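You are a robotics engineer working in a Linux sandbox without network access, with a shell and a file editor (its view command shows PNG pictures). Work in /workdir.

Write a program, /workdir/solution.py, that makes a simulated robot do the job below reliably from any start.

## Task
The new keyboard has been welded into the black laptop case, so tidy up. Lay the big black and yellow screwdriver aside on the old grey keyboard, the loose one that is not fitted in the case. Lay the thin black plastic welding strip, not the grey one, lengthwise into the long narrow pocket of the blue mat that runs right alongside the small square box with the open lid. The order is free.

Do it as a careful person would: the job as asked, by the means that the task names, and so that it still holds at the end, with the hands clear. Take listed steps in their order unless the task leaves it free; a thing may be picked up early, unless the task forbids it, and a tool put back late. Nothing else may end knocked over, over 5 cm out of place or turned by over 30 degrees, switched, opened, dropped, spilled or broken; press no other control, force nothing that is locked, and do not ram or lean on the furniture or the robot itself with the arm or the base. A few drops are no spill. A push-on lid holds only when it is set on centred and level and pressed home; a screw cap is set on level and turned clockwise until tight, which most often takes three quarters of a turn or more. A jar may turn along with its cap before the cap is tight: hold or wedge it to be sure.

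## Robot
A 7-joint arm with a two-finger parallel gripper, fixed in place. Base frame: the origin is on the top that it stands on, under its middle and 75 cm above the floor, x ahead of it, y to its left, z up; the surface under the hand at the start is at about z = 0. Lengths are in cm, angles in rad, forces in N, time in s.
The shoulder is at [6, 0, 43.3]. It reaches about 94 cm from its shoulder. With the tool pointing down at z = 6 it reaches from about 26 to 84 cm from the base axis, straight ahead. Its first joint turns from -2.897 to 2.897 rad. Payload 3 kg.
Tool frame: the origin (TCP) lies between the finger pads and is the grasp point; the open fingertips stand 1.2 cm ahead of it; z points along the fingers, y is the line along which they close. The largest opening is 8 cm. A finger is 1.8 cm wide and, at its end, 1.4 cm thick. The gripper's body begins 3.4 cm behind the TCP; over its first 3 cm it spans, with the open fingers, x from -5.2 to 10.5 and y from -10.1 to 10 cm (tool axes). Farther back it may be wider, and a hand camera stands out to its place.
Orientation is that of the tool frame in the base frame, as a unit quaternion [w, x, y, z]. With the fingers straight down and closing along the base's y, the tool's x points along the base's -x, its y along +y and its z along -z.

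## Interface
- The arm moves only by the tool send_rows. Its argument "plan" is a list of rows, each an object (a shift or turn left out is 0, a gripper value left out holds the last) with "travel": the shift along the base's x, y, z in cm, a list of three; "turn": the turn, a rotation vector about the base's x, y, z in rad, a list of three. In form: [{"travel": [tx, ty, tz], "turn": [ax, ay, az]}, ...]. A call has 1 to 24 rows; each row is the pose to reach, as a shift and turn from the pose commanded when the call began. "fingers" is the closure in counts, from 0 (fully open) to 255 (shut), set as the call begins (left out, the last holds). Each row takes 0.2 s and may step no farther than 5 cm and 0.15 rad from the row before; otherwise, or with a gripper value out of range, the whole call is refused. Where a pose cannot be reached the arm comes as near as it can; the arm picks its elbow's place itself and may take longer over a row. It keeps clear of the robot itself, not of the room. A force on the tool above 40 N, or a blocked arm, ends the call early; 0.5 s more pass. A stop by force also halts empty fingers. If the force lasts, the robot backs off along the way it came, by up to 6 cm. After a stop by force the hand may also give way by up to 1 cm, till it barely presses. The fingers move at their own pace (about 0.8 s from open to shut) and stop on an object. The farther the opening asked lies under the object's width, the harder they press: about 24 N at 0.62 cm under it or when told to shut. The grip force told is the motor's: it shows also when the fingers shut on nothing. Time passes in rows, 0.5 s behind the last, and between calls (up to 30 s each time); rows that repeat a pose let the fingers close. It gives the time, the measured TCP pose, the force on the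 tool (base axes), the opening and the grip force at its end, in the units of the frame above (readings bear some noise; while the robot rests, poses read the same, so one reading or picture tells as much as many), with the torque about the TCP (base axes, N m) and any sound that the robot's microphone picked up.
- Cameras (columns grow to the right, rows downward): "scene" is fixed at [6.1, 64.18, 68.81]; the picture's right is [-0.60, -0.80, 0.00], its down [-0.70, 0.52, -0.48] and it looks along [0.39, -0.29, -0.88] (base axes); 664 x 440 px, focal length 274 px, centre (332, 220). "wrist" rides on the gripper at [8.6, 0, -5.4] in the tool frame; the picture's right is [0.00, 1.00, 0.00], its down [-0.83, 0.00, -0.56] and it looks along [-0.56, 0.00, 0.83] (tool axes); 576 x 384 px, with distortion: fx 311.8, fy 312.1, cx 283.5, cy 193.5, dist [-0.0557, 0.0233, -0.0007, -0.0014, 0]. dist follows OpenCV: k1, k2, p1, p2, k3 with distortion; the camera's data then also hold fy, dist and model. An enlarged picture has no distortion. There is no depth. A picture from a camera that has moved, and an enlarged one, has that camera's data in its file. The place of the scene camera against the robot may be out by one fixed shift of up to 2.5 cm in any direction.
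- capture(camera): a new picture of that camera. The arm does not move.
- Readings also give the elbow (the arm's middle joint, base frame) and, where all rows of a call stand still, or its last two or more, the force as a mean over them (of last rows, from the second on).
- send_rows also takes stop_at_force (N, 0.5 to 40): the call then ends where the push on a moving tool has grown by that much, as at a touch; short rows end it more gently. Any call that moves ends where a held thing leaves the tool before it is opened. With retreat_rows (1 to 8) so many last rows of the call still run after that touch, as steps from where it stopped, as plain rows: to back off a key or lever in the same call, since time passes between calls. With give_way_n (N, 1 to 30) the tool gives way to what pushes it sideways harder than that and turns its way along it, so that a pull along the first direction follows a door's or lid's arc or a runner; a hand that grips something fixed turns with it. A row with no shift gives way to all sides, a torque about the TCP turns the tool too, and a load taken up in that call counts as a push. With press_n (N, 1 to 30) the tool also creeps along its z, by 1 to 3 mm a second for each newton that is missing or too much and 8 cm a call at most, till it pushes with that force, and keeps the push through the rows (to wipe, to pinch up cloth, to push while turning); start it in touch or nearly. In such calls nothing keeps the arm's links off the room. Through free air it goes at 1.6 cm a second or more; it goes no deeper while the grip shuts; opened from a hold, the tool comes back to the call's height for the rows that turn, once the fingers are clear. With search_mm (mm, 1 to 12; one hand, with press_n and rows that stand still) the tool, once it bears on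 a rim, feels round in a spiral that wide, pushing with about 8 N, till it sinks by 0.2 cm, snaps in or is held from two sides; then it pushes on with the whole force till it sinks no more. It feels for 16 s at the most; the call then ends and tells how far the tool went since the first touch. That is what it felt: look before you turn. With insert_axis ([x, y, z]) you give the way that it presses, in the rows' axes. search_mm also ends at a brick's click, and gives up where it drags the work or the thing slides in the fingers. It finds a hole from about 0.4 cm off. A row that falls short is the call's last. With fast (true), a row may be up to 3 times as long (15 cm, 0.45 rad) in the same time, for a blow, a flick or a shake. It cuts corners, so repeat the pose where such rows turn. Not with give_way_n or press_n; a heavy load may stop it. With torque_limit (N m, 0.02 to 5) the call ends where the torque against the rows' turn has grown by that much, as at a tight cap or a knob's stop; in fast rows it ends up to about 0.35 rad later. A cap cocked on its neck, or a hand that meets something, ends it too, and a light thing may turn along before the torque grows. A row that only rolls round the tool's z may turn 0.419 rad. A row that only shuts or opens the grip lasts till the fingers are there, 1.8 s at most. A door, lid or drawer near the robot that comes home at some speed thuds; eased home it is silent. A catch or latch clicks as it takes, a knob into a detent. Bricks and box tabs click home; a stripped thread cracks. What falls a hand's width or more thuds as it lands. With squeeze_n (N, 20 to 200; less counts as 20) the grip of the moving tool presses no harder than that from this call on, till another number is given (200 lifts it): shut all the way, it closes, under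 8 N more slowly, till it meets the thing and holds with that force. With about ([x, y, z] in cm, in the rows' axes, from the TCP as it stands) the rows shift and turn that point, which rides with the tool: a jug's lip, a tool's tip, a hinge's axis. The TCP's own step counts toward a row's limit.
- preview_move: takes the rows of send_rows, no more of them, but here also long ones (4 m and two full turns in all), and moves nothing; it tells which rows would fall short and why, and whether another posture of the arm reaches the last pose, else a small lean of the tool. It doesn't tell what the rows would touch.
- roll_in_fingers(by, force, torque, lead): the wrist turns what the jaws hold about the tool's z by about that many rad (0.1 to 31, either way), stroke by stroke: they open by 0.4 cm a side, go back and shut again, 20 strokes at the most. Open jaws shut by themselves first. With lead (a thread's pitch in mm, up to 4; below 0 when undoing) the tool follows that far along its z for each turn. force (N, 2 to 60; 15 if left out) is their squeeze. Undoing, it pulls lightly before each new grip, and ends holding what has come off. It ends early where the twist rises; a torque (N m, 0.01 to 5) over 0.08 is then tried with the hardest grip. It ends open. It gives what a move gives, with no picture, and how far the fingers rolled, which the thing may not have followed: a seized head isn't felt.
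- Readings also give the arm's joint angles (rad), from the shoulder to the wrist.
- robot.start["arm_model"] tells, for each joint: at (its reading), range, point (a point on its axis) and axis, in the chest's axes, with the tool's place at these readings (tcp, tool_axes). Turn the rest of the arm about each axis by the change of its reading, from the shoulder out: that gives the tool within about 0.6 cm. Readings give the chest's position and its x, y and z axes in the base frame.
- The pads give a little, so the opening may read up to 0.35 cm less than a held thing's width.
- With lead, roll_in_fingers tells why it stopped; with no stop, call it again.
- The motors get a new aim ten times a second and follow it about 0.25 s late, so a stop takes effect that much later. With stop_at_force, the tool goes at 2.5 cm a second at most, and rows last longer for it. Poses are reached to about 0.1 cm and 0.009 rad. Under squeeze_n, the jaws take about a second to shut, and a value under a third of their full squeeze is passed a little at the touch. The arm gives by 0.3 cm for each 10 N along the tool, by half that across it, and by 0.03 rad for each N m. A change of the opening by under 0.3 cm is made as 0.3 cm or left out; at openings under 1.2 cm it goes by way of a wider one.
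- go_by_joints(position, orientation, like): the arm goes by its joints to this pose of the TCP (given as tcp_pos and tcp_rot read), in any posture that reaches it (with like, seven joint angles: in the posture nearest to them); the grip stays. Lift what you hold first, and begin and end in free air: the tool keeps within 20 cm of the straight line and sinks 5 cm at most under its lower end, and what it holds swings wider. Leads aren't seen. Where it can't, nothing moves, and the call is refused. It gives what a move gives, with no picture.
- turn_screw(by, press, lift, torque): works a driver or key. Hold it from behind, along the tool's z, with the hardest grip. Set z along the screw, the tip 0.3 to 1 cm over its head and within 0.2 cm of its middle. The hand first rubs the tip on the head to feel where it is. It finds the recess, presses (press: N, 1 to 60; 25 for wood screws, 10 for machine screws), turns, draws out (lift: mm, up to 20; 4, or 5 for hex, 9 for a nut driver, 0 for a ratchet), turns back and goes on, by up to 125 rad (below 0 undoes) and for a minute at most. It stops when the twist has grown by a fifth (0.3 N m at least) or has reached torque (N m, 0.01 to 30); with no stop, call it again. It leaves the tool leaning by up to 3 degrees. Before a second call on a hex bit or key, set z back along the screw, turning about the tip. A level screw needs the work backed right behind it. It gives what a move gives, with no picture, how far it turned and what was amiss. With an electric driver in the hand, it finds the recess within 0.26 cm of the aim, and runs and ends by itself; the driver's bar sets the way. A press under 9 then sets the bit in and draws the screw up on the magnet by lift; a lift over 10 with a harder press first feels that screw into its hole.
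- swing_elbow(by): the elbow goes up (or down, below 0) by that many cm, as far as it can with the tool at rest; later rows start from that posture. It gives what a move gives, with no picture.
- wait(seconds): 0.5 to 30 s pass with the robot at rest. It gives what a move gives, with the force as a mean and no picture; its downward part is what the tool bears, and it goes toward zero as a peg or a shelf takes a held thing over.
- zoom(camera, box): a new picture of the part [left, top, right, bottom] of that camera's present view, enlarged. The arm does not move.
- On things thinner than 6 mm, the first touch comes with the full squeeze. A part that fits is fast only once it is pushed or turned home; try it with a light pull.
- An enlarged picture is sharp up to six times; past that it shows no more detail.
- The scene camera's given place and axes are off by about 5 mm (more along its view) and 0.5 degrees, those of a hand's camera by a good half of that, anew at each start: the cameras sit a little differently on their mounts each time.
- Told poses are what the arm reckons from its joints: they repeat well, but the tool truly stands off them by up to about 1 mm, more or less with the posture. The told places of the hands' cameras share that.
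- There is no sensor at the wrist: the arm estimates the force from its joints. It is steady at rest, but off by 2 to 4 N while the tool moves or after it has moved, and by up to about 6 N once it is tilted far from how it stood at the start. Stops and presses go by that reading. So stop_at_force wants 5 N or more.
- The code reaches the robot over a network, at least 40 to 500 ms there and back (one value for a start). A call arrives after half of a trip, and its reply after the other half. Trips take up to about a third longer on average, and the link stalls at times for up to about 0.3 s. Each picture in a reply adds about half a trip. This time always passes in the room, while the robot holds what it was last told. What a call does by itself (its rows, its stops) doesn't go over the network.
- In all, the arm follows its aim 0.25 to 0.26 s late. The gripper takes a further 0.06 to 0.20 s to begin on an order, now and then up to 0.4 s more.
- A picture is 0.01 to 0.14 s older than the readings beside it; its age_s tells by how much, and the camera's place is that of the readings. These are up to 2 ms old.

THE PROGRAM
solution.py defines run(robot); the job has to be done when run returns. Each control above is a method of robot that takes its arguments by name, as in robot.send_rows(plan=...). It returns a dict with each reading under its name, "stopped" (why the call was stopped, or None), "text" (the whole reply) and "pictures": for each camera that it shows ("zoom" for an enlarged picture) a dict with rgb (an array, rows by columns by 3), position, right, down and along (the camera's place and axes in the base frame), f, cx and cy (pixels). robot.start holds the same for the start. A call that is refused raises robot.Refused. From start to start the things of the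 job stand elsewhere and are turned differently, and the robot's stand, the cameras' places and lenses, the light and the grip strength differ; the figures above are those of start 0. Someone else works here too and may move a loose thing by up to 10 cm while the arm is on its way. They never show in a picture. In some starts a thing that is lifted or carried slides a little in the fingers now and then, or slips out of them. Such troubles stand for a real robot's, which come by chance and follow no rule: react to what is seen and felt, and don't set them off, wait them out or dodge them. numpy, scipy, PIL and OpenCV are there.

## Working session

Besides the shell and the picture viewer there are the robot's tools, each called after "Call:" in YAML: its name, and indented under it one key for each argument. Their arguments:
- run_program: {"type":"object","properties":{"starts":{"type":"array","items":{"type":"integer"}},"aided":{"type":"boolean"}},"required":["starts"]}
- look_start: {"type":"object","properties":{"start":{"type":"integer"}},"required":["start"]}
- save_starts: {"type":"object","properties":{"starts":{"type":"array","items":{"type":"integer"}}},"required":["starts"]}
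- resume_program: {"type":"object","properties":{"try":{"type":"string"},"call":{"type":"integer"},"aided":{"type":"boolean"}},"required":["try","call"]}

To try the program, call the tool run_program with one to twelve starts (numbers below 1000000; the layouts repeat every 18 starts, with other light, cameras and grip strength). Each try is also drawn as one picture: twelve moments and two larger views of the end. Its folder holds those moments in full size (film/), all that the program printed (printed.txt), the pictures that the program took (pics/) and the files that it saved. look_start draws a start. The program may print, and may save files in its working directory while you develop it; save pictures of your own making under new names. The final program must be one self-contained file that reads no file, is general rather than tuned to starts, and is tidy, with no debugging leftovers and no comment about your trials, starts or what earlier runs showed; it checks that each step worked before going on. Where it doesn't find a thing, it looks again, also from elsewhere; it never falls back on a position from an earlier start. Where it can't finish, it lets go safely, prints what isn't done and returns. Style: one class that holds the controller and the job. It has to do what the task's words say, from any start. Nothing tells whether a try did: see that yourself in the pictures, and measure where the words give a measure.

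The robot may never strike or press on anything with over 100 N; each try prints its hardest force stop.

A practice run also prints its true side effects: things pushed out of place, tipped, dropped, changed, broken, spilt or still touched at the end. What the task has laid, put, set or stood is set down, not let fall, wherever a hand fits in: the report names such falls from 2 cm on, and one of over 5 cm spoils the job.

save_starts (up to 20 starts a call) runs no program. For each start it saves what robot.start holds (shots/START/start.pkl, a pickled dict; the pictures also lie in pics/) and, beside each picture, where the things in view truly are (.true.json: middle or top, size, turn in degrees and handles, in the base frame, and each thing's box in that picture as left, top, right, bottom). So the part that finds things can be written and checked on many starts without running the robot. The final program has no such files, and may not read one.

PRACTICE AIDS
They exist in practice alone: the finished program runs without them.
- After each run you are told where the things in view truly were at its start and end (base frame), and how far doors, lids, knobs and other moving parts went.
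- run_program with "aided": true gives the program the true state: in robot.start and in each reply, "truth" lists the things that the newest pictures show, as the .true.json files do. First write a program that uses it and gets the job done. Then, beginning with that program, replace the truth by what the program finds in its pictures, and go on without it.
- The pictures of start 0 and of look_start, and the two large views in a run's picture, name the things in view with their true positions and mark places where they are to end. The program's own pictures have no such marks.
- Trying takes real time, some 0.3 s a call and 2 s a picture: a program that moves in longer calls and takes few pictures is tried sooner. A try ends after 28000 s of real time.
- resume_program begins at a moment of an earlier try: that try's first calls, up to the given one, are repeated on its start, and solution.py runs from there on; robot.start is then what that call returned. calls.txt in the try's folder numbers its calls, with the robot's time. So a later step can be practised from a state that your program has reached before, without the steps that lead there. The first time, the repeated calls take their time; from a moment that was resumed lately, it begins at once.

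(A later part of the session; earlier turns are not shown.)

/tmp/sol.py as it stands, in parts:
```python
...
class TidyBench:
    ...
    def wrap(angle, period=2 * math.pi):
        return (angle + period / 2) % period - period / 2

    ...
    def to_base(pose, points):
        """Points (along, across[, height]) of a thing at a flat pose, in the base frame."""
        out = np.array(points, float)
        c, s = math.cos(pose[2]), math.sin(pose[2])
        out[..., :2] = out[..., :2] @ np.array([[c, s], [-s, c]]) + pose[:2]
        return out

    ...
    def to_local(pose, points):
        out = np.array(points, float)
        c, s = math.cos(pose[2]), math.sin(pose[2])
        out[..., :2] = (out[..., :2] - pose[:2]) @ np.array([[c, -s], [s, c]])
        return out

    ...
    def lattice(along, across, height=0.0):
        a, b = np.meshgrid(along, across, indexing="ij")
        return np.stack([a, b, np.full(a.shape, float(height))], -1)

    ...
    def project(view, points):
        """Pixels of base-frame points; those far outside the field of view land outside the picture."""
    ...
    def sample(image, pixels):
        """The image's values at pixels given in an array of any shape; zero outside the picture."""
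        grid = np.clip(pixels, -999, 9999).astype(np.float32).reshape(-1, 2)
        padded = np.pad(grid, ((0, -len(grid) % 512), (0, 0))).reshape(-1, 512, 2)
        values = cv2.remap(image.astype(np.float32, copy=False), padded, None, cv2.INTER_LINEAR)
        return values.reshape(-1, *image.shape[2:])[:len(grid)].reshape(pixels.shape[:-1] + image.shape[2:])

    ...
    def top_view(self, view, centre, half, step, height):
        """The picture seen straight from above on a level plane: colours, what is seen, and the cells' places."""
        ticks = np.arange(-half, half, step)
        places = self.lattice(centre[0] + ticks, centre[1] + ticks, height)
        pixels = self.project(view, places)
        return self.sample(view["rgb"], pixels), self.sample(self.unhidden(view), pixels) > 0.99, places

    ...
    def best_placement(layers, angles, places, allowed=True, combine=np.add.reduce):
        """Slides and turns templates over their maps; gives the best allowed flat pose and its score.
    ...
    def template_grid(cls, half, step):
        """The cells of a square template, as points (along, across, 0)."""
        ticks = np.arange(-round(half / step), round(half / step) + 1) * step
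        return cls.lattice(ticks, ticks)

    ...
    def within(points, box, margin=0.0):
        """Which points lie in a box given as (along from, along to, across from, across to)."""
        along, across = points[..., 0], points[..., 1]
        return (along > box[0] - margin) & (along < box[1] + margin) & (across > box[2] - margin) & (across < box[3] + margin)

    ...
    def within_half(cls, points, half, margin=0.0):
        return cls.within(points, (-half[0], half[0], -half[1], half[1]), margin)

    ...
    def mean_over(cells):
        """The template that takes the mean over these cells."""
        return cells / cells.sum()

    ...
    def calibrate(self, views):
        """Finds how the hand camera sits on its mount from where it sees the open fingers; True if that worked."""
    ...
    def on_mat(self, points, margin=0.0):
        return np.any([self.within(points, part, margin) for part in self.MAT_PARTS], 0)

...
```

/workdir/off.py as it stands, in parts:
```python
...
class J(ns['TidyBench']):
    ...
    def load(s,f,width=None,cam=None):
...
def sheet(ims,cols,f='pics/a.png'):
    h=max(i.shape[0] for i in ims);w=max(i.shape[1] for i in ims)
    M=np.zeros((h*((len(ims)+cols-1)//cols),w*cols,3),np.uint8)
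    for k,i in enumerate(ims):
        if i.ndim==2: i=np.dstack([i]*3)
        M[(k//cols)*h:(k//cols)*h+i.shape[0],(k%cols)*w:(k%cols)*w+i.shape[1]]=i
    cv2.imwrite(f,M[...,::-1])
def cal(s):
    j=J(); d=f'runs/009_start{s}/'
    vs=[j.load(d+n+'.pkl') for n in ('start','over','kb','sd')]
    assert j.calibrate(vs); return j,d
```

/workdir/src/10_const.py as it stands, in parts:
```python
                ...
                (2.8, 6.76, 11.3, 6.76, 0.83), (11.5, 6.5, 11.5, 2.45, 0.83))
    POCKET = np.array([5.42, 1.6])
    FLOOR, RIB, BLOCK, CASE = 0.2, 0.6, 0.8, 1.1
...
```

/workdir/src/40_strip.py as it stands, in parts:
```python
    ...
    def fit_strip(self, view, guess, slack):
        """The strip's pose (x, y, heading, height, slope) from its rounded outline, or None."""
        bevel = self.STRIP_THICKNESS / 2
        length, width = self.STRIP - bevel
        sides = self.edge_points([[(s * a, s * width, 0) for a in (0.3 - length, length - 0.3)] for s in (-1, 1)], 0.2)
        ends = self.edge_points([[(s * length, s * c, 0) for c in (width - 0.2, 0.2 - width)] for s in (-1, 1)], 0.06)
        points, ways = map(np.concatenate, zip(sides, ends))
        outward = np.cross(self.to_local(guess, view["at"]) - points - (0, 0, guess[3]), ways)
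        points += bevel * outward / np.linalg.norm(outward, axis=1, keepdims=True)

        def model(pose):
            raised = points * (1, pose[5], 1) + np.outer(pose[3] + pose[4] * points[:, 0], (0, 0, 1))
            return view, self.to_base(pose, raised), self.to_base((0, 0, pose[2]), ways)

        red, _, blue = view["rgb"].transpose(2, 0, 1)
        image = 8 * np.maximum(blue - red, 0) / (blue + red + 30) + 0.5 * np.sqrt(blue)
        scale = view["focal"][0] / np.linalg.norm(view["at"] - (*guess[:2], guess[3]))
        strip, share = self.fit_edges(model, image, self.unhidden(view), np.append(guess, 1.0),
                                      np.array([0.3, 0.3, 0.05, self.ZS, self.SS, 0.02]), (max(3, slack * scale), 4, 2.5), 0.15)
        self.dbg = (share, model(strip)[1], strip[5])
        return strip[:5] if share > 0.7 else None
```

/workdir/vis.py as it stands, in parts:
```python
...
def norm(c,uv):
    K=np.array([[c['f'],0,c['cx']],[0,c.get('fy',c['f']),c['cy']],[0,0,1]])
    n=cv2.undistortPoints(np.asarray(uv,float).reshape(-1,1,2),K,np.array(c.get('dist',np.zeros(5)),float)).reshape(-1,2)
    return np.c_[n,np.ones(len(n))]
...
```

View /workdir/pics/a.png

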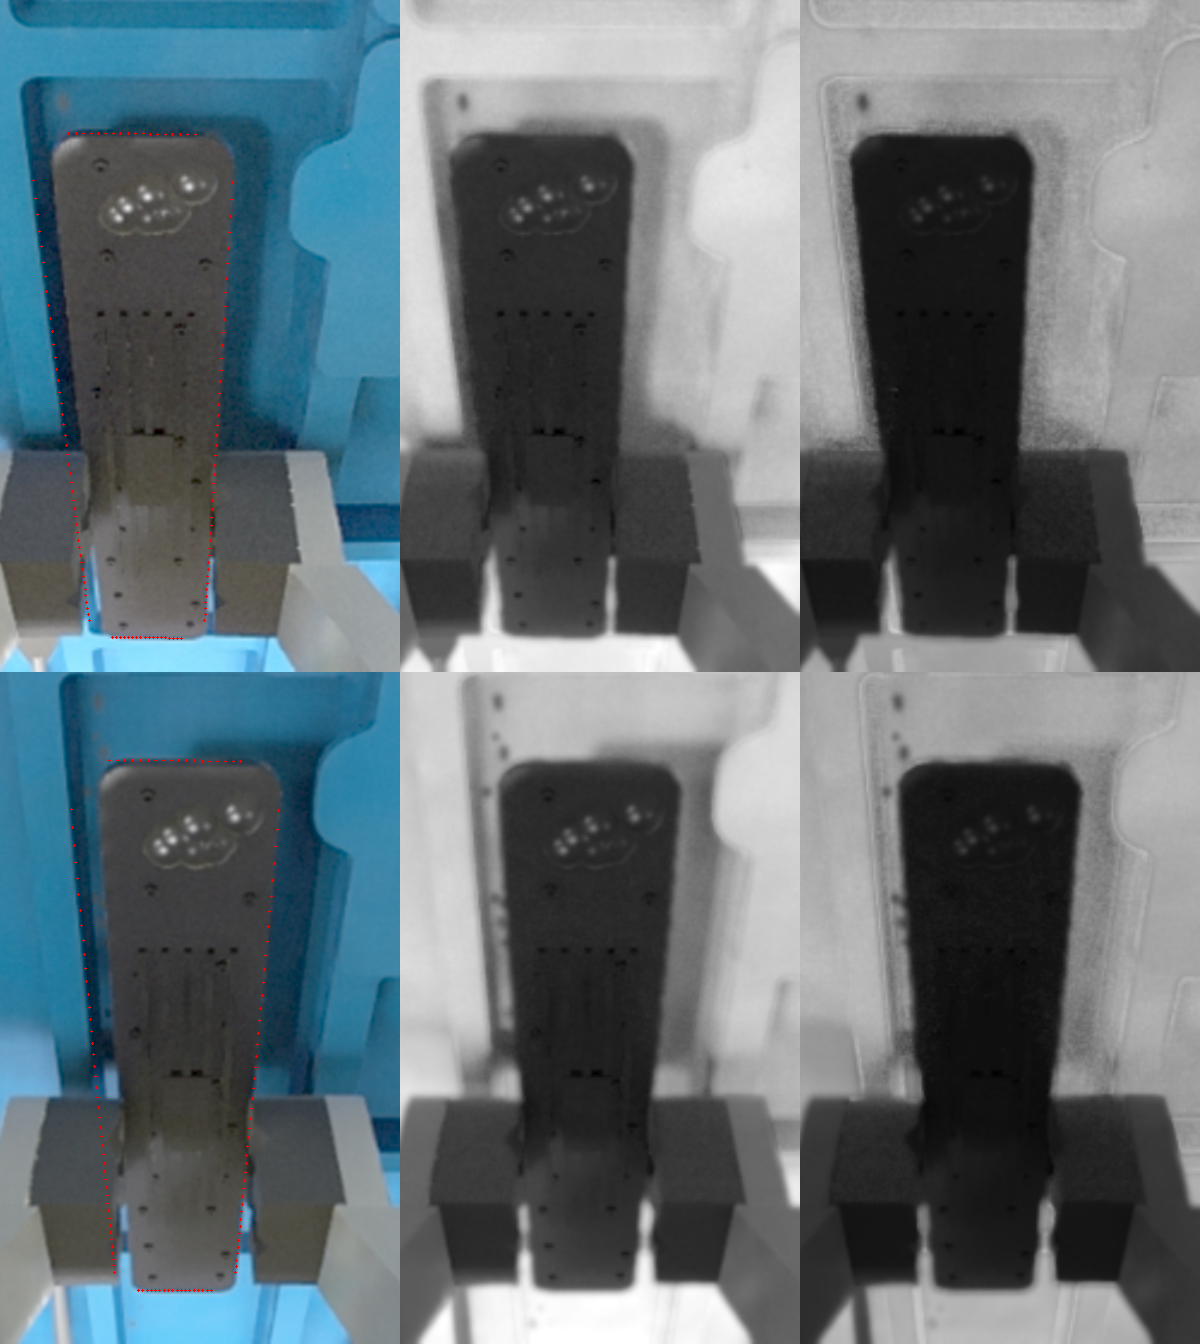

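```bash
cd /workdir; sed -i 's|image = 8 \* np.maximum(blue - red, 0) / (blue + red + 30) + 0.5 \* np.sqrt(blue)|image = 8 * np.maximum(blue - red, 0) / (blue + red + 8) + 0.25 * np.sqrt(blue)|' src/40_strip.py; python t7.py 0.03 0.01 | grep -E "s_over|s_down|s_hover|close"
cat > src/50_driver.py <<'E'
    # ------------------------------------------------------------------ the keyboard and the screwdriver

    def hole_map(self, view, centre, half, step):
        """Where the top view is darker than its close surroundings, what is seen of it, and the cells' places."""
        rgb, seen, places = self.top_view(view, centre, half, step, self.KEYBOARD_TOP)
        light = np.log(rgb.mean(2) + 10)
        disc = cv2.getStructuringElement(cv2.MORPH_ELLIPSE, (round(0.65 / step) * 2 + 1,) * 2)
        holes = np.clip((cv2.morphologyEx(light, cv2.MORPH_BLACKHAT, disc) - 0.06) / 0.16, 0, 1)
        grey = np.ptp(rgb, axis=2) < 0.25 * rgb.max(2) + 6
        seen &= ~self.on_mat(self.to_local(self.mat, places), -1.0)
        return holes * grey * seen, seen, places

    def spot_keyboard(self, view, centre, half, step):
        """The pose of the loose keyboard, a rectangle full of holes that is not on the mat, or None."""
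        holes, seen, places = self.hole_map(view, centre, half, step)
        dense = np.clip(cv2.GaussianBlur(holes, (0, 0), 0.5 / step) / 0.12, 0, 1)
        grid = self.template_grid(19, step)
        inner = self.within_half(grid, self.KEYBOARD)
        layers = [((dense - 0.4) * seen, (inner - 1.0 * (self.within_half(grid, self.KEYBOARD, 2) & ~inner)) / inner.sum())]
        pose, _ = self.best_placement(layers, np.radians(np.arange(0, 180, 5)), places)
        pose, score = self.best_placement(layers, pose[2] + np.radians(np.arange(-3, 4)), places)
        self.dbg = score, dense, seen
        return pose if score > 0.25 else None

    def spot_driver(self, view, centre, half, step, angles=None):
        """The screwdriver's pose (heading toward its butt), or None: a black handle behind a yellow collar."""
        rgb, seen, places = self.top_view(view, centre, half, step, 2.0)
        red, green, blue = rgb.transpose(2, 0, 1)
        yellow = seen * np.clip(((green - blue) / (green + blue + 10) - 0.2) / 0.15, 0, 1) * (red > green) * (red < 1.7 * green)
        light = np.log(rgb.max(2) + 10)
        light[~seen] = np.median(light[seen]) if seen.any() else 0
        black = np.clip((math.log(110) - light) / 0.4, 0, 1) * (1 - self.blue(rgb)) * (1 - yellow)
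        grid = self.template_grid(13, step)

        def part(span, inner, outer):
            return self.mean_over(self.within(np.abs(grid * (0, 1, 0)) + grid * (1, 0, 0), (*span, inner, outer)))

        collar = part(self.COLLAR, -1, 0.9) - self.mean_over(self.within(grid, (-2.5, -1.0, -2.5, 2.5)))
        handle = part(self.HANDLE, -1, 1.2)
        layers = [(yellow, collar), (black, handle), (yellow, part(self.CAP, -1, 0.8)),
                  (light, part(self.HANDLE, 1.9, 2.6) - handle)]

        def combine(s):
            return np.minimum(s[0] / 0.8, s[1]) + 0.3 * (s[0] + s[2] + np.clip(s[3], 0, 1.5))

        pose, _ = self.best_placement(layers, np.radians(np.arange(0, 360, 6)), places, seen, combine)
        pose, score = self.best_placement(layers, pose[2] + np.radians(np.arange(-4, 4.1, 1)), places, seen, combine)
        self.dbg = score, yellow, black
        return pose if score > 0.9 else None

E
cat > t10.py <<'E'
from off import *
import json
def err(p,T,per=math.pi,o=0): return None if p is None else [round(float(x),1) for x in (p[0]-T['centre'][0],p[1]-T['centre'][1],math.degrees(J.wrap(p[2]-math.radians(T['yaw']+o),per)))]
ims=[]
for s in range(18):
    T={}
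    for f in glob.glob(f'shots/{s}/pics/*.true.json'):
        d=json.load(open(f)); d=d if isinstance(d,list) else d.get('things',d)
        for t in d: T[t['name']]=t
    j=J(); v=j.load(f'shots/{s}/start.pkl',cam='wrist'); j.calibrate([v]); v=j.load(f'shots/{s}/start.pkl',cam='wrist'); sc=j.load(f'shots/{s}/start.pkl',cam='scene')
    j.mat=np.array([*T['long mat pocket']['top'][:2],math.pi/2]); t=time.time()
    a=j.spot_keyboard(sc,(35,10),65,0.3); sa=j.dbg[0]; ims.append((j.dbg[1]*200+j.dbg[2]*50).astype(np.uint8)[100:350,150:])
    b=j.spot_keyboard(v,(35,30),40,0.2); sb=j.dbg[0]
    c=j.spot_driver(v,(45,10),25,0.2); sc_=j.dbg[0]
    e=j.spot_driver(sc,(45,10),40,0.25); se=j.dbg[0]
    print(s,err(a,T['old laptop keyboard']),round(sa,2),err(b,T['old laptop keyboard']),round(sb,2),'D',err(c,T['big flat screwdriver'],2*math.pi,180),round(sc_,2),err(e,T['big flat screwdriver'],2*math.pi,180),round(se,2),round(time.time()-t,1))
sheet(ims,6)
E
python t10.py
```

```text
1 close [0.01, -0.02, -0.05, -0.09, 0.28] 0 0.86 1.002 0.6
1 s_hover [-0.01, -0.05, -0.31, 0.0, -0.67] 0 0.89 1.022 0.2
1 s_over [0.03, -0.13, -0.22, -0.0, -1.1] 0 1.0 1.033 0.2
1 s_down [0.0, -0.07, -0.11, -0.0, -1.13] 1 1.0 1.039 0.2
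2 close [0.03, -0.01, -0.32, -0.08, 0.48] 0 0.89 1.0 0.6
2 s_hover [-0.01, -0.06, -0.18, 0.0, -0.45] 0 0.97 1.017 0.2
2 s_over [0.01, -0.01, -0.45, 0.02, -0.15] 1 0.96 1.039 0.2
2 s_down [-0.04, -0.05, -0.24, 0.01, -0.12] 1 1.0 1.03 0.2
3 close [0.02, 0.01, -0.14, -0.08, 0.52] 0 0.9 0.996 0.5
3 s_hover [0.01, -0.04, -0.58, 0.01, -0.36] 0 0.92 1.019 0.2
3 s_over [-0.06, -0.11, 0.09, 0.0, -0.58] 0 0.95 1.034 0.2
3 s_down [-0.0, -0.13, 0.18, 0.01, -0.28] 0 0.95 1.039 0.2
4 close [0.07, 0.11, -0.35, -0.07, 0.6] 0 0.81 1.002 0.5
4 s_hover [0.02, 0.1, -0.35, 0.02, 0.02] 0 0.95 1.027 0.2
4 s_over [-0.01, 0.02, 0.01, 0.03, -0.14] 2 0.96 1.06 0.2
4 s_down [-0.06, -0.03, 0.07, 0.01, -0.44] 2 0.97 1.04 0.2
5 close [0.02, 0.09, -0.13, -0.11, -0.26] 0 0.84 0.986 0.5
5 s_hover [-0.01, 0.12, 0.01, 0.01, -0.19] 0 0.85 1.026 0.2
10 close [0.03, 0.1, -0.19, -0.08, 0.48] 0 0.89 1.0 0.5
10 s_hover [-0.01, 0.04, -0.29, 0.0, -0.48] 0 0.96 1.013 0.2
10 s_over [-0.01, -0.0, -0.6, 0.01, -0.51] 0 0.95 1.036 0.2
10 s_down [-0.02, -0.05, -0.16, 0.01, -0.26] 0 0.91 1.035 0.2
0 [-1.5, 0.2, 0.0] 0.7 [32.9, -33.7, 84.0] 0.32 D [0.1, -0.2, 3.0] 1.19 [4.0, 9.8, 179.0] 1.16 1.9
1 [1.3, -0.7, 0.0] 0.56 [31.5, -31.0, -80.0] 0.32 D [-0.1, 0.2, 2.0] 1.41 [6.5, 7.8, 179.0] 1.52 1.9
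2 [-0.6, 0.6, 1.0] 0.66 [-0.1, -0.1, 0.0] 0.67 D [5.9, 10.2, 172.0] 1.54 [3.8, 9.5, -178.0] 1.49 1.9
3 [-0.2, 1.6, 1.0] 0.64 [38.9, -30.5, 87.0] 0.32 D [0.3, 0.2, 1.0] 1.45 [5.3, 10.0, 179.0] 1.46 1.9
4 [0.4, 3.8, 1.0] 0.52 [-0.4, -0.2, 2.0] 0.64 D [5.9, 9.6, 177.0] 1.57 [0.3, 2.8, 7.0] 1.27 1.9
5 [-1.3, -0.5, 1.0] 0.66 [35.2, -31.9, 77.0] 0.26 D [0.3, 0.6, 6.0] 1.39 [6.0, 9.2, 177.0] 1.59 1.9
6 [1.4, 0.1, -2.0] 0.66 [15.7, -34.4, 85.0] 0.35 D [0.1, -0.2, 0.0] 1.67 [8.3, 9.0, 179.0] 1.51 1.9
7 [1.8, 0.1, 1.0] 0.64 [32.9, -31.7, -86.0] 0.31 D [5.1, 10.4, 178.0] 1.33 [6.8, 10.2, 178.0] 1.38 1.9
8 [-0.3, 0.5, 2.0] 0.6 [31.9, -27.4, -86.0] 0.35 D [0.1, -0.0, 0.0] 1.55 [5.5, 9.8, -179.0] 1.47 1.9
9 [-0.4, -0.9, 2.0] 0.65 [37.4, -32.3, -88.0] 0.29 D [0.1, -0.0, 3.0] 1.23 [5.0, 7.5, 179.0] 1.42 1.9
10 [-2.2, 3.3, -1.0] 0.41 [-0.6, -0.3, 0.0] 0.7 D [5.3, 10.2, 175.0] 1.36 [-1.2, 2.8, -20.0] 1.07 1.9
11 [-0.9, 0.1, 0.0] 0.64 [-0.4, -0.5, 1.0] 0.69 D [6.3, 9.0, 16.0] 1.2 [3.8, 8.5, 179.0] 1.47 1.9
12 [1.4, 0.6, 1.0] 0.71 [0.0, -0.1, 0.0] 0.3 D [0.1, -0.4, 2.0] 1.33 [2.0, 0.0, 8.0] 1.42 1.9
13 [1.9, -1.7, 0.0] 0.71 [34.8, -30.1, -83.0] 0.33 D [0.1, -0.4, 4.0] 1.38 [9.5, 6.5, 177.0] 1.49 1.8
14 [1.1, -0.4, 1.0] 0.63 [33.4, -29.3, 84.0] 0.35 D [0.3, -0.0, 10.0] 1.4 [6.3, 9.2, 176.0] 1.52 1.9
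15 [-0.5, 0.6, -1.0] 0.66 [39.3, -28.8, 82.0] 0.35 D [0.5, 0.2, 4.0] 1.4 [5.3, 10.0, -178.0] 1.57 1.9
16 [0.4, -1.4, 1.0] 0.6 [28.1, -33.0, 89.0] 0.32 D [0.3, 0.4, 0.0] 1.19 [1.3, 1.0, -114.0] 1.3 1.8
17 [-1.5, 1.8, -1.0] 0.59 [19.5, -34.0, 86.0] 0.4 D [0.1, 0.2, -1.0] 1.57 [4.3, 10.8, 176.0] 1.54 1.9
```

View /workdir/pics/a.png

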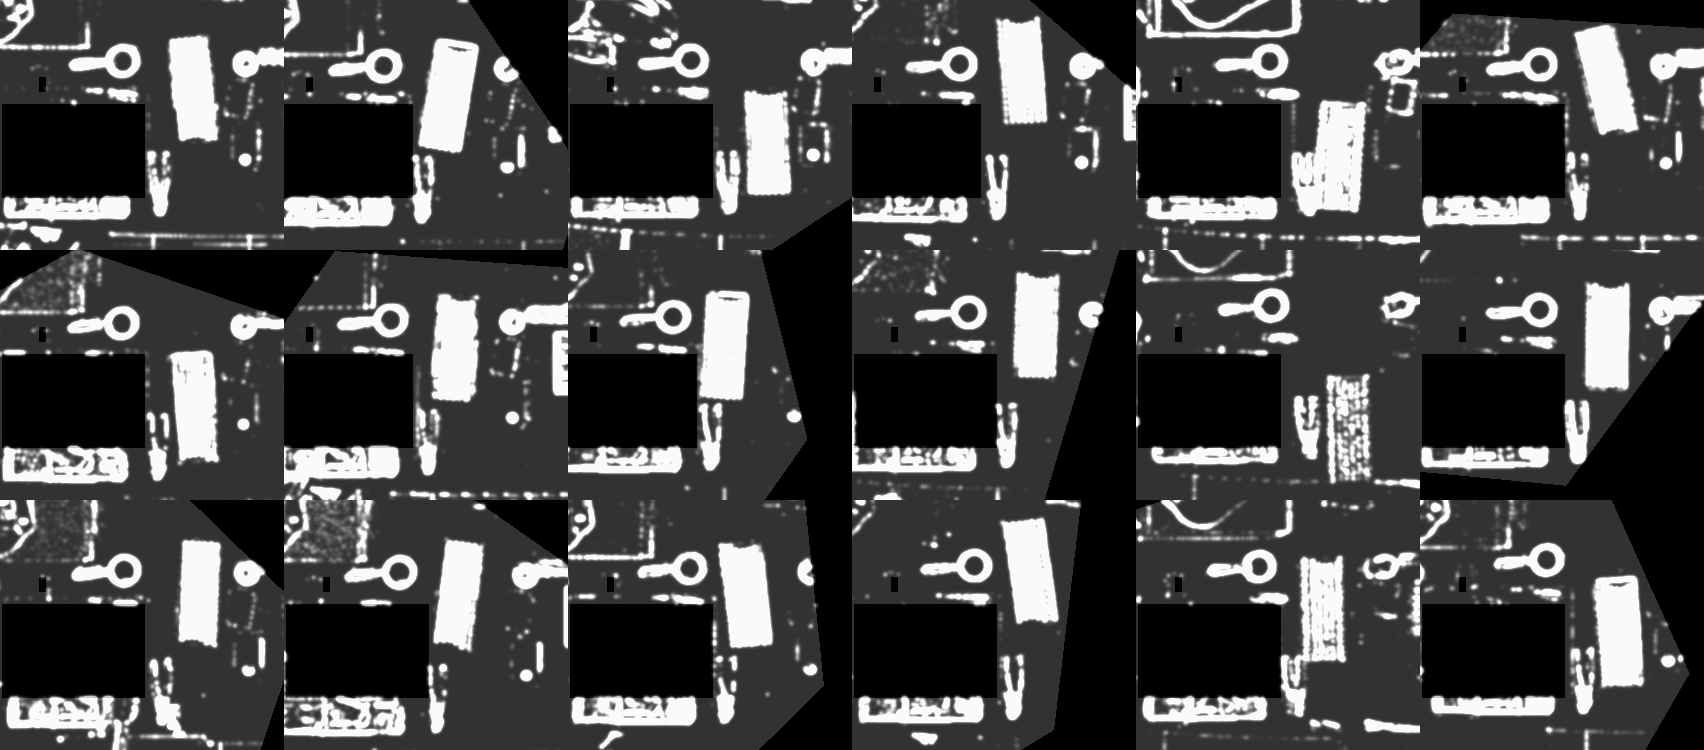

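```bash
cd /workdir; python - <<'E'
p='/workdir/src/50_driver.py'; s=open(p).read()
s=s.replace("seen &= ~self.on_mat(self.to_local(self.mat, places), -1.0)","seen &= ~self.within(self.to_local(self.mat, places), self.MAT_AND_CASE)")
a=s.index('        pose, _ = self.best_placement(layers, np.radians(np.arange(0, 360, 6))')
s=s[:a]+'''        rough, _ = self.best_placement(layers, np.radians(np.arange(0, 360, 6)), places, seen, combine)
        near = seen & (np.linalg.norm(places[..., :2] - self.to_base(rough, (5.8, 0)), axis=2) < 8)
        both = [self.best_placement(layers, rough[2] + flip + np.radians(np.arange(-8, 9)), places, near, combine)
                for flip in (0, math.pi)]
        pose, score = max(both, key=lambda found: found[1] + self.shaft_contrast(view, found[0]))
        self.dbg = score, yellow, black, [(round(f[1], 2), round(self.shaft_contrast(view, f[0]), 2)) for f in both]
        return pose if score > 0.9 else None

    def shaft_contrast(self, view, driver):
        """How clearly a thin unbroken line, light or dark, runs on from the collar."""
        light, contrasts = np.log(view["rgb"].mean(2) + 10), []
        for turn in np.radians(np.arange(-8, 9, 1.5)):
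            band = self.to_base(driver + (0, 0, turn), self.lattice(np.arange(-7, -0.8, 0.15), np.arange(-0.8, 0.81, 0.08), 1.8))
            values = self.sample(light, self.project(view, band))
            steps = np.median(values[:, 3:] - values[:, :-3], 0)
            contrasts.append(min(steps.max(), -steps.min()))
        return float(max(contrasts))

'''
s=s.replace("step, angles=None)","step)")
open(p,'w').write(s)
p='/workdir/src/10_const.py'; s=open(p).read()
s=s.replace("    POCKET = np","    MAT_AND_CASE = (-13.0, 31.5, -30.5, 7.5)\n    POCKET = np")
open(p,'w').write(s)
E
cat > t11.py <<'E'
from off import *
def err(p,T,per=math.pi,o=0): return None if p is None or T is None else [round(float(x),1) for x in (p[0]-T['centre'][0],p[1]-T['centre'][1],math.degrees(J.wrap(p[2]-math.radians(T['yaw']+o),per)))]
ims=[]
for s in (1,2,3,4,5,10):
    j,d=cal(s); P=j.load(d+'over.pkl')['truth']['long mat pocket']['top']; j.mat=np.array([P[0],P[1],math.pi/2])
    for n,w,step in (('over',8,.2),('sd',8,.2),('sd_hover',6,.15),('sd_hover2',6,.15),('kb_end',8,.2),('kb',8,.2)):
        v=j.load(d+n+'.pkl',w); T=v['truth'].get('big flat screwdriver'); K=v['truth'].get('old laptop keyboard'); t=time.time()
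        if n[:2]=='kb':
            if K is None: continue
            q=j.spot_keyboard(v,K['centre'][:2],28,.2); print(s,n,'K',err(q,K),round(j.dbg[0],2))
        q=j.spot_driver(v,(K if n[:2]=='kb' else T)['centre'][:2],18,step)
        print(s,n,err(q,T,2*math.pi,180) if n!='kb' else q,j.dbg[3],round(time.time()-t,1))
        if s in(2,10) and n!='kb': ims+=[cv2.resize((np.dstack([j.dbg[1],j.dbg[1],j.dbg[2]])*255).astype(np.uint8),(300,300))]
sheet(ims,5)
E
python t11.py
```

```text
1 over [-0.2, 0.2, 0.0] [(1.63, 0.55), (1.29, 0.05)] 0.7
1 sd [-0.0, 0.2, 1.0] [(1.48, 0.62), (1.1, 0.03)] 0.7
1 sd_hover [0.3, 0.4, 4.0] [(1.37, 0.72), (0.56, 0.17)] 1.0
1 sd_hover2 [0.3, 0.7, 1.0] [(1.48, 0.95), (0.71, 0.11)] 1.0
1 kb_end K [0.2, -0.2, 0.0] 0.67
1 kb_end None [(0.66, 0.0), (0.14, 0.0)] 0.8
1 kb K [-0.4, -0.4, 1.0] 0.69
1 kb None [(0.66, 0.0), (0.55, -0.01)] 0.8
2 over [0.2, 0.2, 0.0] [(1.62, 0.56), (1.26, 0.04)] 0.7
2 sd [0.2, 0.2, 0.0] [(1.51, 0.37), (1.06, 0.04)] 0.7
2 sd_hover [0.4, 0.3, 4.0] [(1.35, 0.0), (0.42, 0.04)] 1.0
2 sd_hover2 [0.4, 0.4, 2.0] [(1.47, 0.78), (0.77, 0.86)] 1.0
2 kb_end K [-0.0, -0.2, 0.0] 0.67
2 kb_end [0.2, 0.3, -1.0] [(1.61, 0.36), (1.15, 0.0)] 0.8
2 kb K [-0.0, -0.2, -1.0] 0.67
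2 kb None [(0.9, 0.01), (0.89, -0.0)] 0.8
3 over [-0.0, 0.2, -1.0] [(1.64, 0.42), (1.25, 0.04)] 0.7
3 sd [0.2, 0.4, 0.0] [(1.39, 0.51), (1.06, 0.03)] 0.7
3 sd_hover [0.3, 0.1, 5.0] [(1.32, 0.0), (0.42, 0.03)] 1.1
3 sd_hover2 [0.3, 0.4, 2.0] [(1.48, 0.84), (0.5, 0.02)] 1.1
3 kb_end K [-0.0, -0.4, -1.0] 0.69
3 kb_end [0.2, -0.2, 0.0] [(1.55, 0.36), (1.13, 0.0)] 0.8
3 kb K [-0.0, -0.4, -1.0] 0.7
3 kb None [(0.68, 0.0), (0.32, 0.0)] 0.8
4 over [0.2, 0.2, -1.0] [(1.61, 0.56), (1.28, 0.04)] 0.7
4 sd [0.2, 0.2, 0.0] [(1.49, 0.43), (1.05, 0.03)] 0.7
4 sd_hover [0.4, 0.3, 4.0] [(1.36, 0.8), (0.52, 0.18)] 1.0
4 sd_hover2 [0.6, 0.4, 2.0] [(1.48, 1.0), (0.92, 0.8)] 1.1
4 kb_end K [-0.0, -0.2, 1.0] 0.62
4 kb_end [0.4, 0.1, 0.0] [(1.68, 0.35), (1.13, 0.0)] 0.9
4 kb K [-0.0, -0.0, 1.0] 0.63
4 kb None [(0.88, 0.0), (0.85, 0.0)] 0.9
5 over [-0.0, 0.2, 0.0] [(1.6, 0.25), (1.24, 0.05)] 0.7
5 sd [-0.0, 0.2, 0.0] [(1.56, 0.32), (1.1, 0.03)] 0.7
5 sd_hover [0.4, 0.3, 6.0] [(1.37, 0.8), (0.53, 0.14)] 1.1
5 sd_hover2 [0.4, 0.6, 3.0] [(1.47, 0.82), (0.92, 0.63)] 1.1
5 kb_end K [-0.4, 0.2, -1.0] 0.68
5 kb_end [0.1, 0.2, 1.0] [(1.58, 0.23), (1.04, 0.0)] 0.9
5 kb K [-0.6, -0.0, -1.0] 0.69
5 kb [39.         63.1         3.29867229] [(1.01, 0.0), (0.57, 0.01)] 0.9
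10 over [0.2, 0.2, 0.0] [(1.61, 0.54), (1.23, 0.03)] 0.7
10 sd [0.2, 0.4, 0.0] [(1.32, 0.55), (1.02, 0.02)] 0.7
10 sd_hover [0.3, 0.4, -18.0] [(1.19, -0.0), (0.42, 0.01)] 1.1
10 sd_hover2 [0.4, 0.6, 2.0] [(1.49, 0.78), (0.54, 0.76)] 1.1
10 kb_end K [0.2, -0.0, -2.0] 0.61
10 kb_end [0.4, 0.2, -1.0] [(1.41, 0.5), (0.95, 0.0)] 0.9
10 kb K [-0.2, -0.6, 1.0] 0.7
10 kb [38.4        60.7         0.33161256] [(0.92, 0.01), (0.91, 0.01)] 0.9
```

View /workdir/pics/a.png

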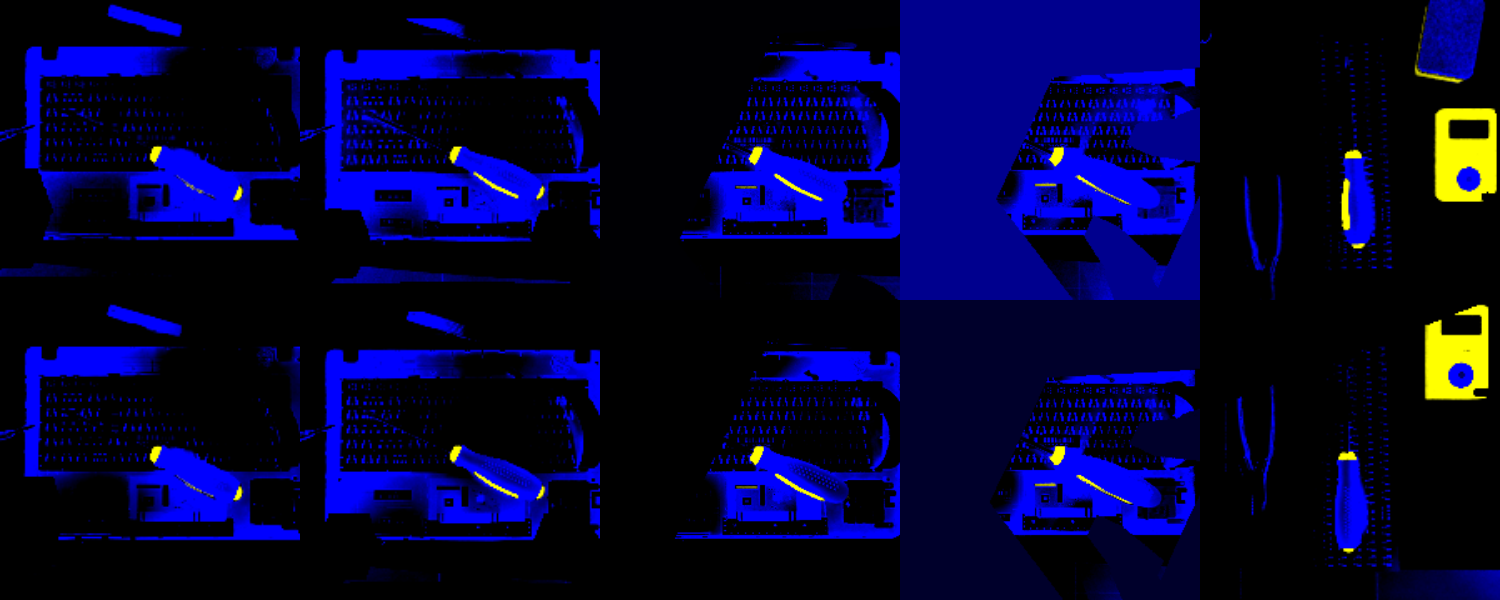

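```bash
cd /workdir; python - <<'E'
p='/workdir/src/50_driver.py'; s=open(p).read()
s=s.replace("black = np.clip((math.log(110) - light) / 0.4, 0, 1) * (1 - self.blue(rgb)) * (1 - yellow)","black = np.clip((math.log(120) - light) / 0.4, 0, 1) * (np.ptp(rgb, axis=2) < 0.3 * rgb.max(2) + 6)")
s=s.replace("def spot_driver(self, view, centre, half, step):","def spot_driver(self, view, centre, half, height=2.0):").replace("        rgb, seen, places = self.top_view(view, centre, half, step, 2.0)","        step = 0.2\n        rgb, seen, places = self.top_view(view, centre, half, step, height)")
a=s.index("        pose, score = max(both"); b=s.index("    def shaft_contrast")
s=s[:a]+'''        scores = [score + min(self.shaft_contrast(view, pose, height), 0.4) for pose, score in both]
        self.dbg = 0, yellow, black, [(round(f[1], 2), round(self.shaft_contrast(view, f[0], height), 2)) for f in both]
        return both[np.argmax(scores)][0] if max(scores) > 1.25 else None

'''+s[b:]
s=s.replace("def shaft_contrast(self, view, driver):","def shaft_contrast(self, view, driver, height):").replace("np.arange(-0.8, 0.81, 0.08), 1.8))","np.arange(-0.8, 0.81, 0.08), height - 0.2))")
s=s.replace('''    def spot_driver''','''    def keyboard_pattern(self, view, keyboard):
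        """The keyboard's holes as a template."""
        step = 0.15
        holes, seen, places = self.hole_map(view, keyboard, 21, step)
        grid = self.template_grid(18, step)
        cells = ((self.to_base(keyboard, grid) - places[0, 0]) / step)[..., 1::-1]
        pattern = self.sample(cv2.GaussianBlur(holes, (0, 0), 1), cells)
        inner = self.within_half(grid, self.KEYBOARD)
        return (pattern * inner - pattern[inner].mean()) * self.within_half(grid, self.KEYBOARD, 1)

    def track_keyboard(self, view, keyboard, pattern):
        """The keyboard's pose from a low view that shows only a part of it, or None."""
        holes, seen, places = self.hole_map(view, keyboard, 27, 0.15)
        holes = (holes - 0.15) * seen
        layers = [(holes, pattern), (holes ** 2, pattern != 0), (seen, pattern ** 2)]

        def likeness(s):
            return s[0] / np.sqrt(np.maximum(s[1] * s[2], 0) + 1e4)

        pose, _ = self.best_placement(layers, keyboard[2] + np.radians(np.arange(-30, 31, 2)), places, True, likeness)
        pose, score = self.best_placement(layers, pose[2] + np.radians((-1, 0, 1)), places, True, likeness)
        self.dbg = score, holes
        return pose if score > 0.1 else None

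    def spot_driver''')
open(p,'w').write(s)
E
cat > t11.py <<'E'
from off import *
def err(p,T,per=math.pi,o=0): return None if p is None or T is None else [round(float(x),1) for x in (p[0]-T['centre'][0],p[1]-T['centre'][1],math.degrees(J.wrap(p[2]-math.radians(T['yaw']+o),per)))]
ims=[]
for s in (1,2,3,4,5,10):
    j,d=cal(s); P=j.load(d+'over.pkl')['truth']['long mat pocket']['top']; j.mat=np.array([P[0],P[1],math.pi/2])
    v=j.load(d+'kb.pkl'); K=v['truth'].get('old laptop keyboard'); k=j.spot_keyboard(v,K['centre'][:2],28,.2); pat=j.keyboard_pattern(v,k)
    j.spot_driver(v,k,18); print(s,'false',j.dbg[3])
    if s in(1,2,10): ims.append((pat*200+50).clip(0,255).astype(np.uint8))
    for n,w in (('sd_over',2.9),('sd_low',2.9),('kb_end',8)):
        v=j.load(d+n+'.pkl',w); t=time.time(); q=j.track_keyboard(v,k,pat); print(s,n,err(q,v['truth'].get('old laptop keyboard')),round(j.dbg[0],2),round(time.time()-t,1))
        if s in(1,2,10): ims.append((j.dbg[1]*200+50).clip(0,255).astype(np.uint8))
    for n,w in (('sd',8),('sd_hover2',6),('sd_grip',2.9),('sd_lift',2.9),('sd_low',2.9),('kb_end',8)):
        v=j.load(d+n+'.pkl',w); T=v['truth'].get('big flat screwdriver')
        if T: q=j.spot_driver(v,T['centre'][:2],14,T['centre'][2]); print('     ',n,err(q,T,2*math.pi,180),j.dbg[3])
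sheet(ims,4)
E
python t11.py
```

```text
1 false [(0.6, 0.0), (0.31, 0.0)]
1 sd_over [-0.6, -0.4, 1.0] 0.7 0.5
1 sd_low [0.6, -0.3, 0.0] 0.6 0.5
1 kb_end [-0.4, -0.4, 1.0] 0.69 0.5
      sd [-0.0, 0.2, 1.0] [(1.55, 0.62), (1.1, 0.03)]
      sd_hover2 [0.4, 0.8, 2.0] [(1.49, 0.93), (0.88, 0.12)]
      sd_grip [0.6, 1.2, 2.0] [(1.47, 0.73), (1.01, 0.06)]
      sd_lift [0.4, 0.6, -3.0] [(1.48, 0.99), (0.69, 0.09)]
      sd_low None [(-inf, 0.0), (-inf, 0.0)]
      kb_end None [(0.45, 0.01), (0.04, 0.02)]
2 false [(0.9, 0.01), (0.88, -0.0)]
2 sd_over [-0.0, -0.1, -2.0] 0.57 0.5
2 sd_low [-0.2, 14.2, 26.0] 0.42 0.5
2 kb_end [-0.1, -0.2, -1.0] 0.57 0.5
      sd [0.2, 0.2, 0.0] [(1.51, 0.37), (1.06, 0.04)]
      sd_hover2 [0.6, 0.4, 3.0] [(1.49, 0.78), (0.97, 0.14)]
      sd_grip [0.8, 0.8, 3.0] [(1.49, 0.73), (1.04, 0.17)]
      sd_lift [0.6, 0.8, 0.0] [(1.39, 0.58), (0.75, 0.09)]
      sd_low [0.8, -0.0, 1.0] [(1.37, 0.0), (0.67, 0.05)]
      kb_end [0.4, -0.0, 2.0] [(1.61, 0.35), (1.12, 0.0)]
3 false [(0.68, 0.0), (0.26, 0.0)]
3 sd_over [-0.0, -0.3, -1.0] 0.49 0.5
3 sd_low [0.6, 16.8, 28.0] 0.5 0.5
3 kb_end [-0.1, -0.4, -1.0] 0.63 0.5
      sd [0.2, 0.2, 1.0] [(1.47, 0.46), (1.06, 0.03)]
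      sd_hover2 [0.2, 0.4, 2.0] [(1.5, 0.83), (0.62, 0.08)]
      sd_grip [0.6, 0.8, 4.0] [(1.52, 0.81), (0.98, 0.07)]
      sd_lift [0.4, 0.4, 2.0] [(1.38, 0.75), (0.47, 0.07)]
      sd_low [0.8, -0.0, 3.0] [(1.39, 0.08), (0.63, 0.11)]
      kb_end [0.2, -0.2, 0.0] [(1.64, 0.36), (1.13, 0.0)]
4 false [(0.88, 0.0), (0.86, 0.0)]
4 sd_over [-0.0, -0.2, 1.0] 0.56 0.6
4 sd_low [8.2, 19.6, 29.0] 0.51 0.5
4 kb_end [5.0, -19.3, 4.0] 0.66 0.5
      sd [0.2, 0.2, 0.0] [(1.49, 0.43), (1.05, 0.03)]
      sd_hover2 [0.6, 0.6, 2.0] [(1.5, 1.0), (1.07, 0.15)]
      sd_grip [0.8, 1.0, 2.0] [(1.5, 0.78), (1.15, 0.08)]
      sd_lift [0.6, 1.0, -2.0] [(1.43, 0.76), (0.91, 0.1)]
      sd_low [0.8, -0.4, 4.0] [(1.27, 0.27), (0.79, 0.08)]
      kb_end [0.4, -0.0, 0.0] [(1.72, 0.37), (1.18, 0.0)]
5 false [(0.67, 0.0), (0.6, 0.0)]
5 sd_over [18.0, -17.7, -16.0] 0.54 0.5
5 sd_low [-2.4, 17.2, 26.0] 0.52 0.5
5 kb_end [-0.6, -0.0, -1.0] 0.69 0.5
      sd [-0.0, 0.2, 0.0] [(1.56, 0.32), (1.1, 0.03)]
      sd_hover2 [0.4, 0.6, 3.0] [(1.49, 0.84), (1.11, 0.75)]
      sd_grip [0.8, 1.0, 4.0] [(1.53, 0.76), (1.1, 0.16)]
      sd_lift [0.6, 1.0, 2.0] [(1.46, 0.78), (0.74, 0.08)]
      sd_low [0.8, 0.2, 1.0] [(1.47, 0.34), (0.77, 0.05)]
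      kb_end [0.2, 0.2, 1.0] [(1.58, 0.24), (1.05, 0.0)]
10 false [(0.92, 0.01), (0.91, 0.01)]
10 sd_over [-0.2, -0.6, 1.0] 0.52 0.5
10 sd_low [0.7, 15.9, 31.0] 0.49 0.5
10 kb_end [-0.3, -0.5, 1.0] 0.58 0.5
      sd [0.2, 0.2, 1.0] [(1.42, 0.6), (1.02, 0.02)]
      sd_hover2 [0.4, 0.6, 2.0] [(1.5, 0.85), (0.73, 0.79)]
      sd_grip [0.6, 1.0, 2.0] [(1.34, 0.79), (0.76, 0.08)]
      sd_lift [0.6, 0.6, 4.0] [(1.26, 0.79), (0.57, 0.1)]
      sd_low [0.8, -0.2, 4.0] [(1.31, 0.25), (0.75, 0.05)]
      kb_end [0.6, -0.0, 0.0] [(1.47, 0.49), (0.89, 0.0)]
```

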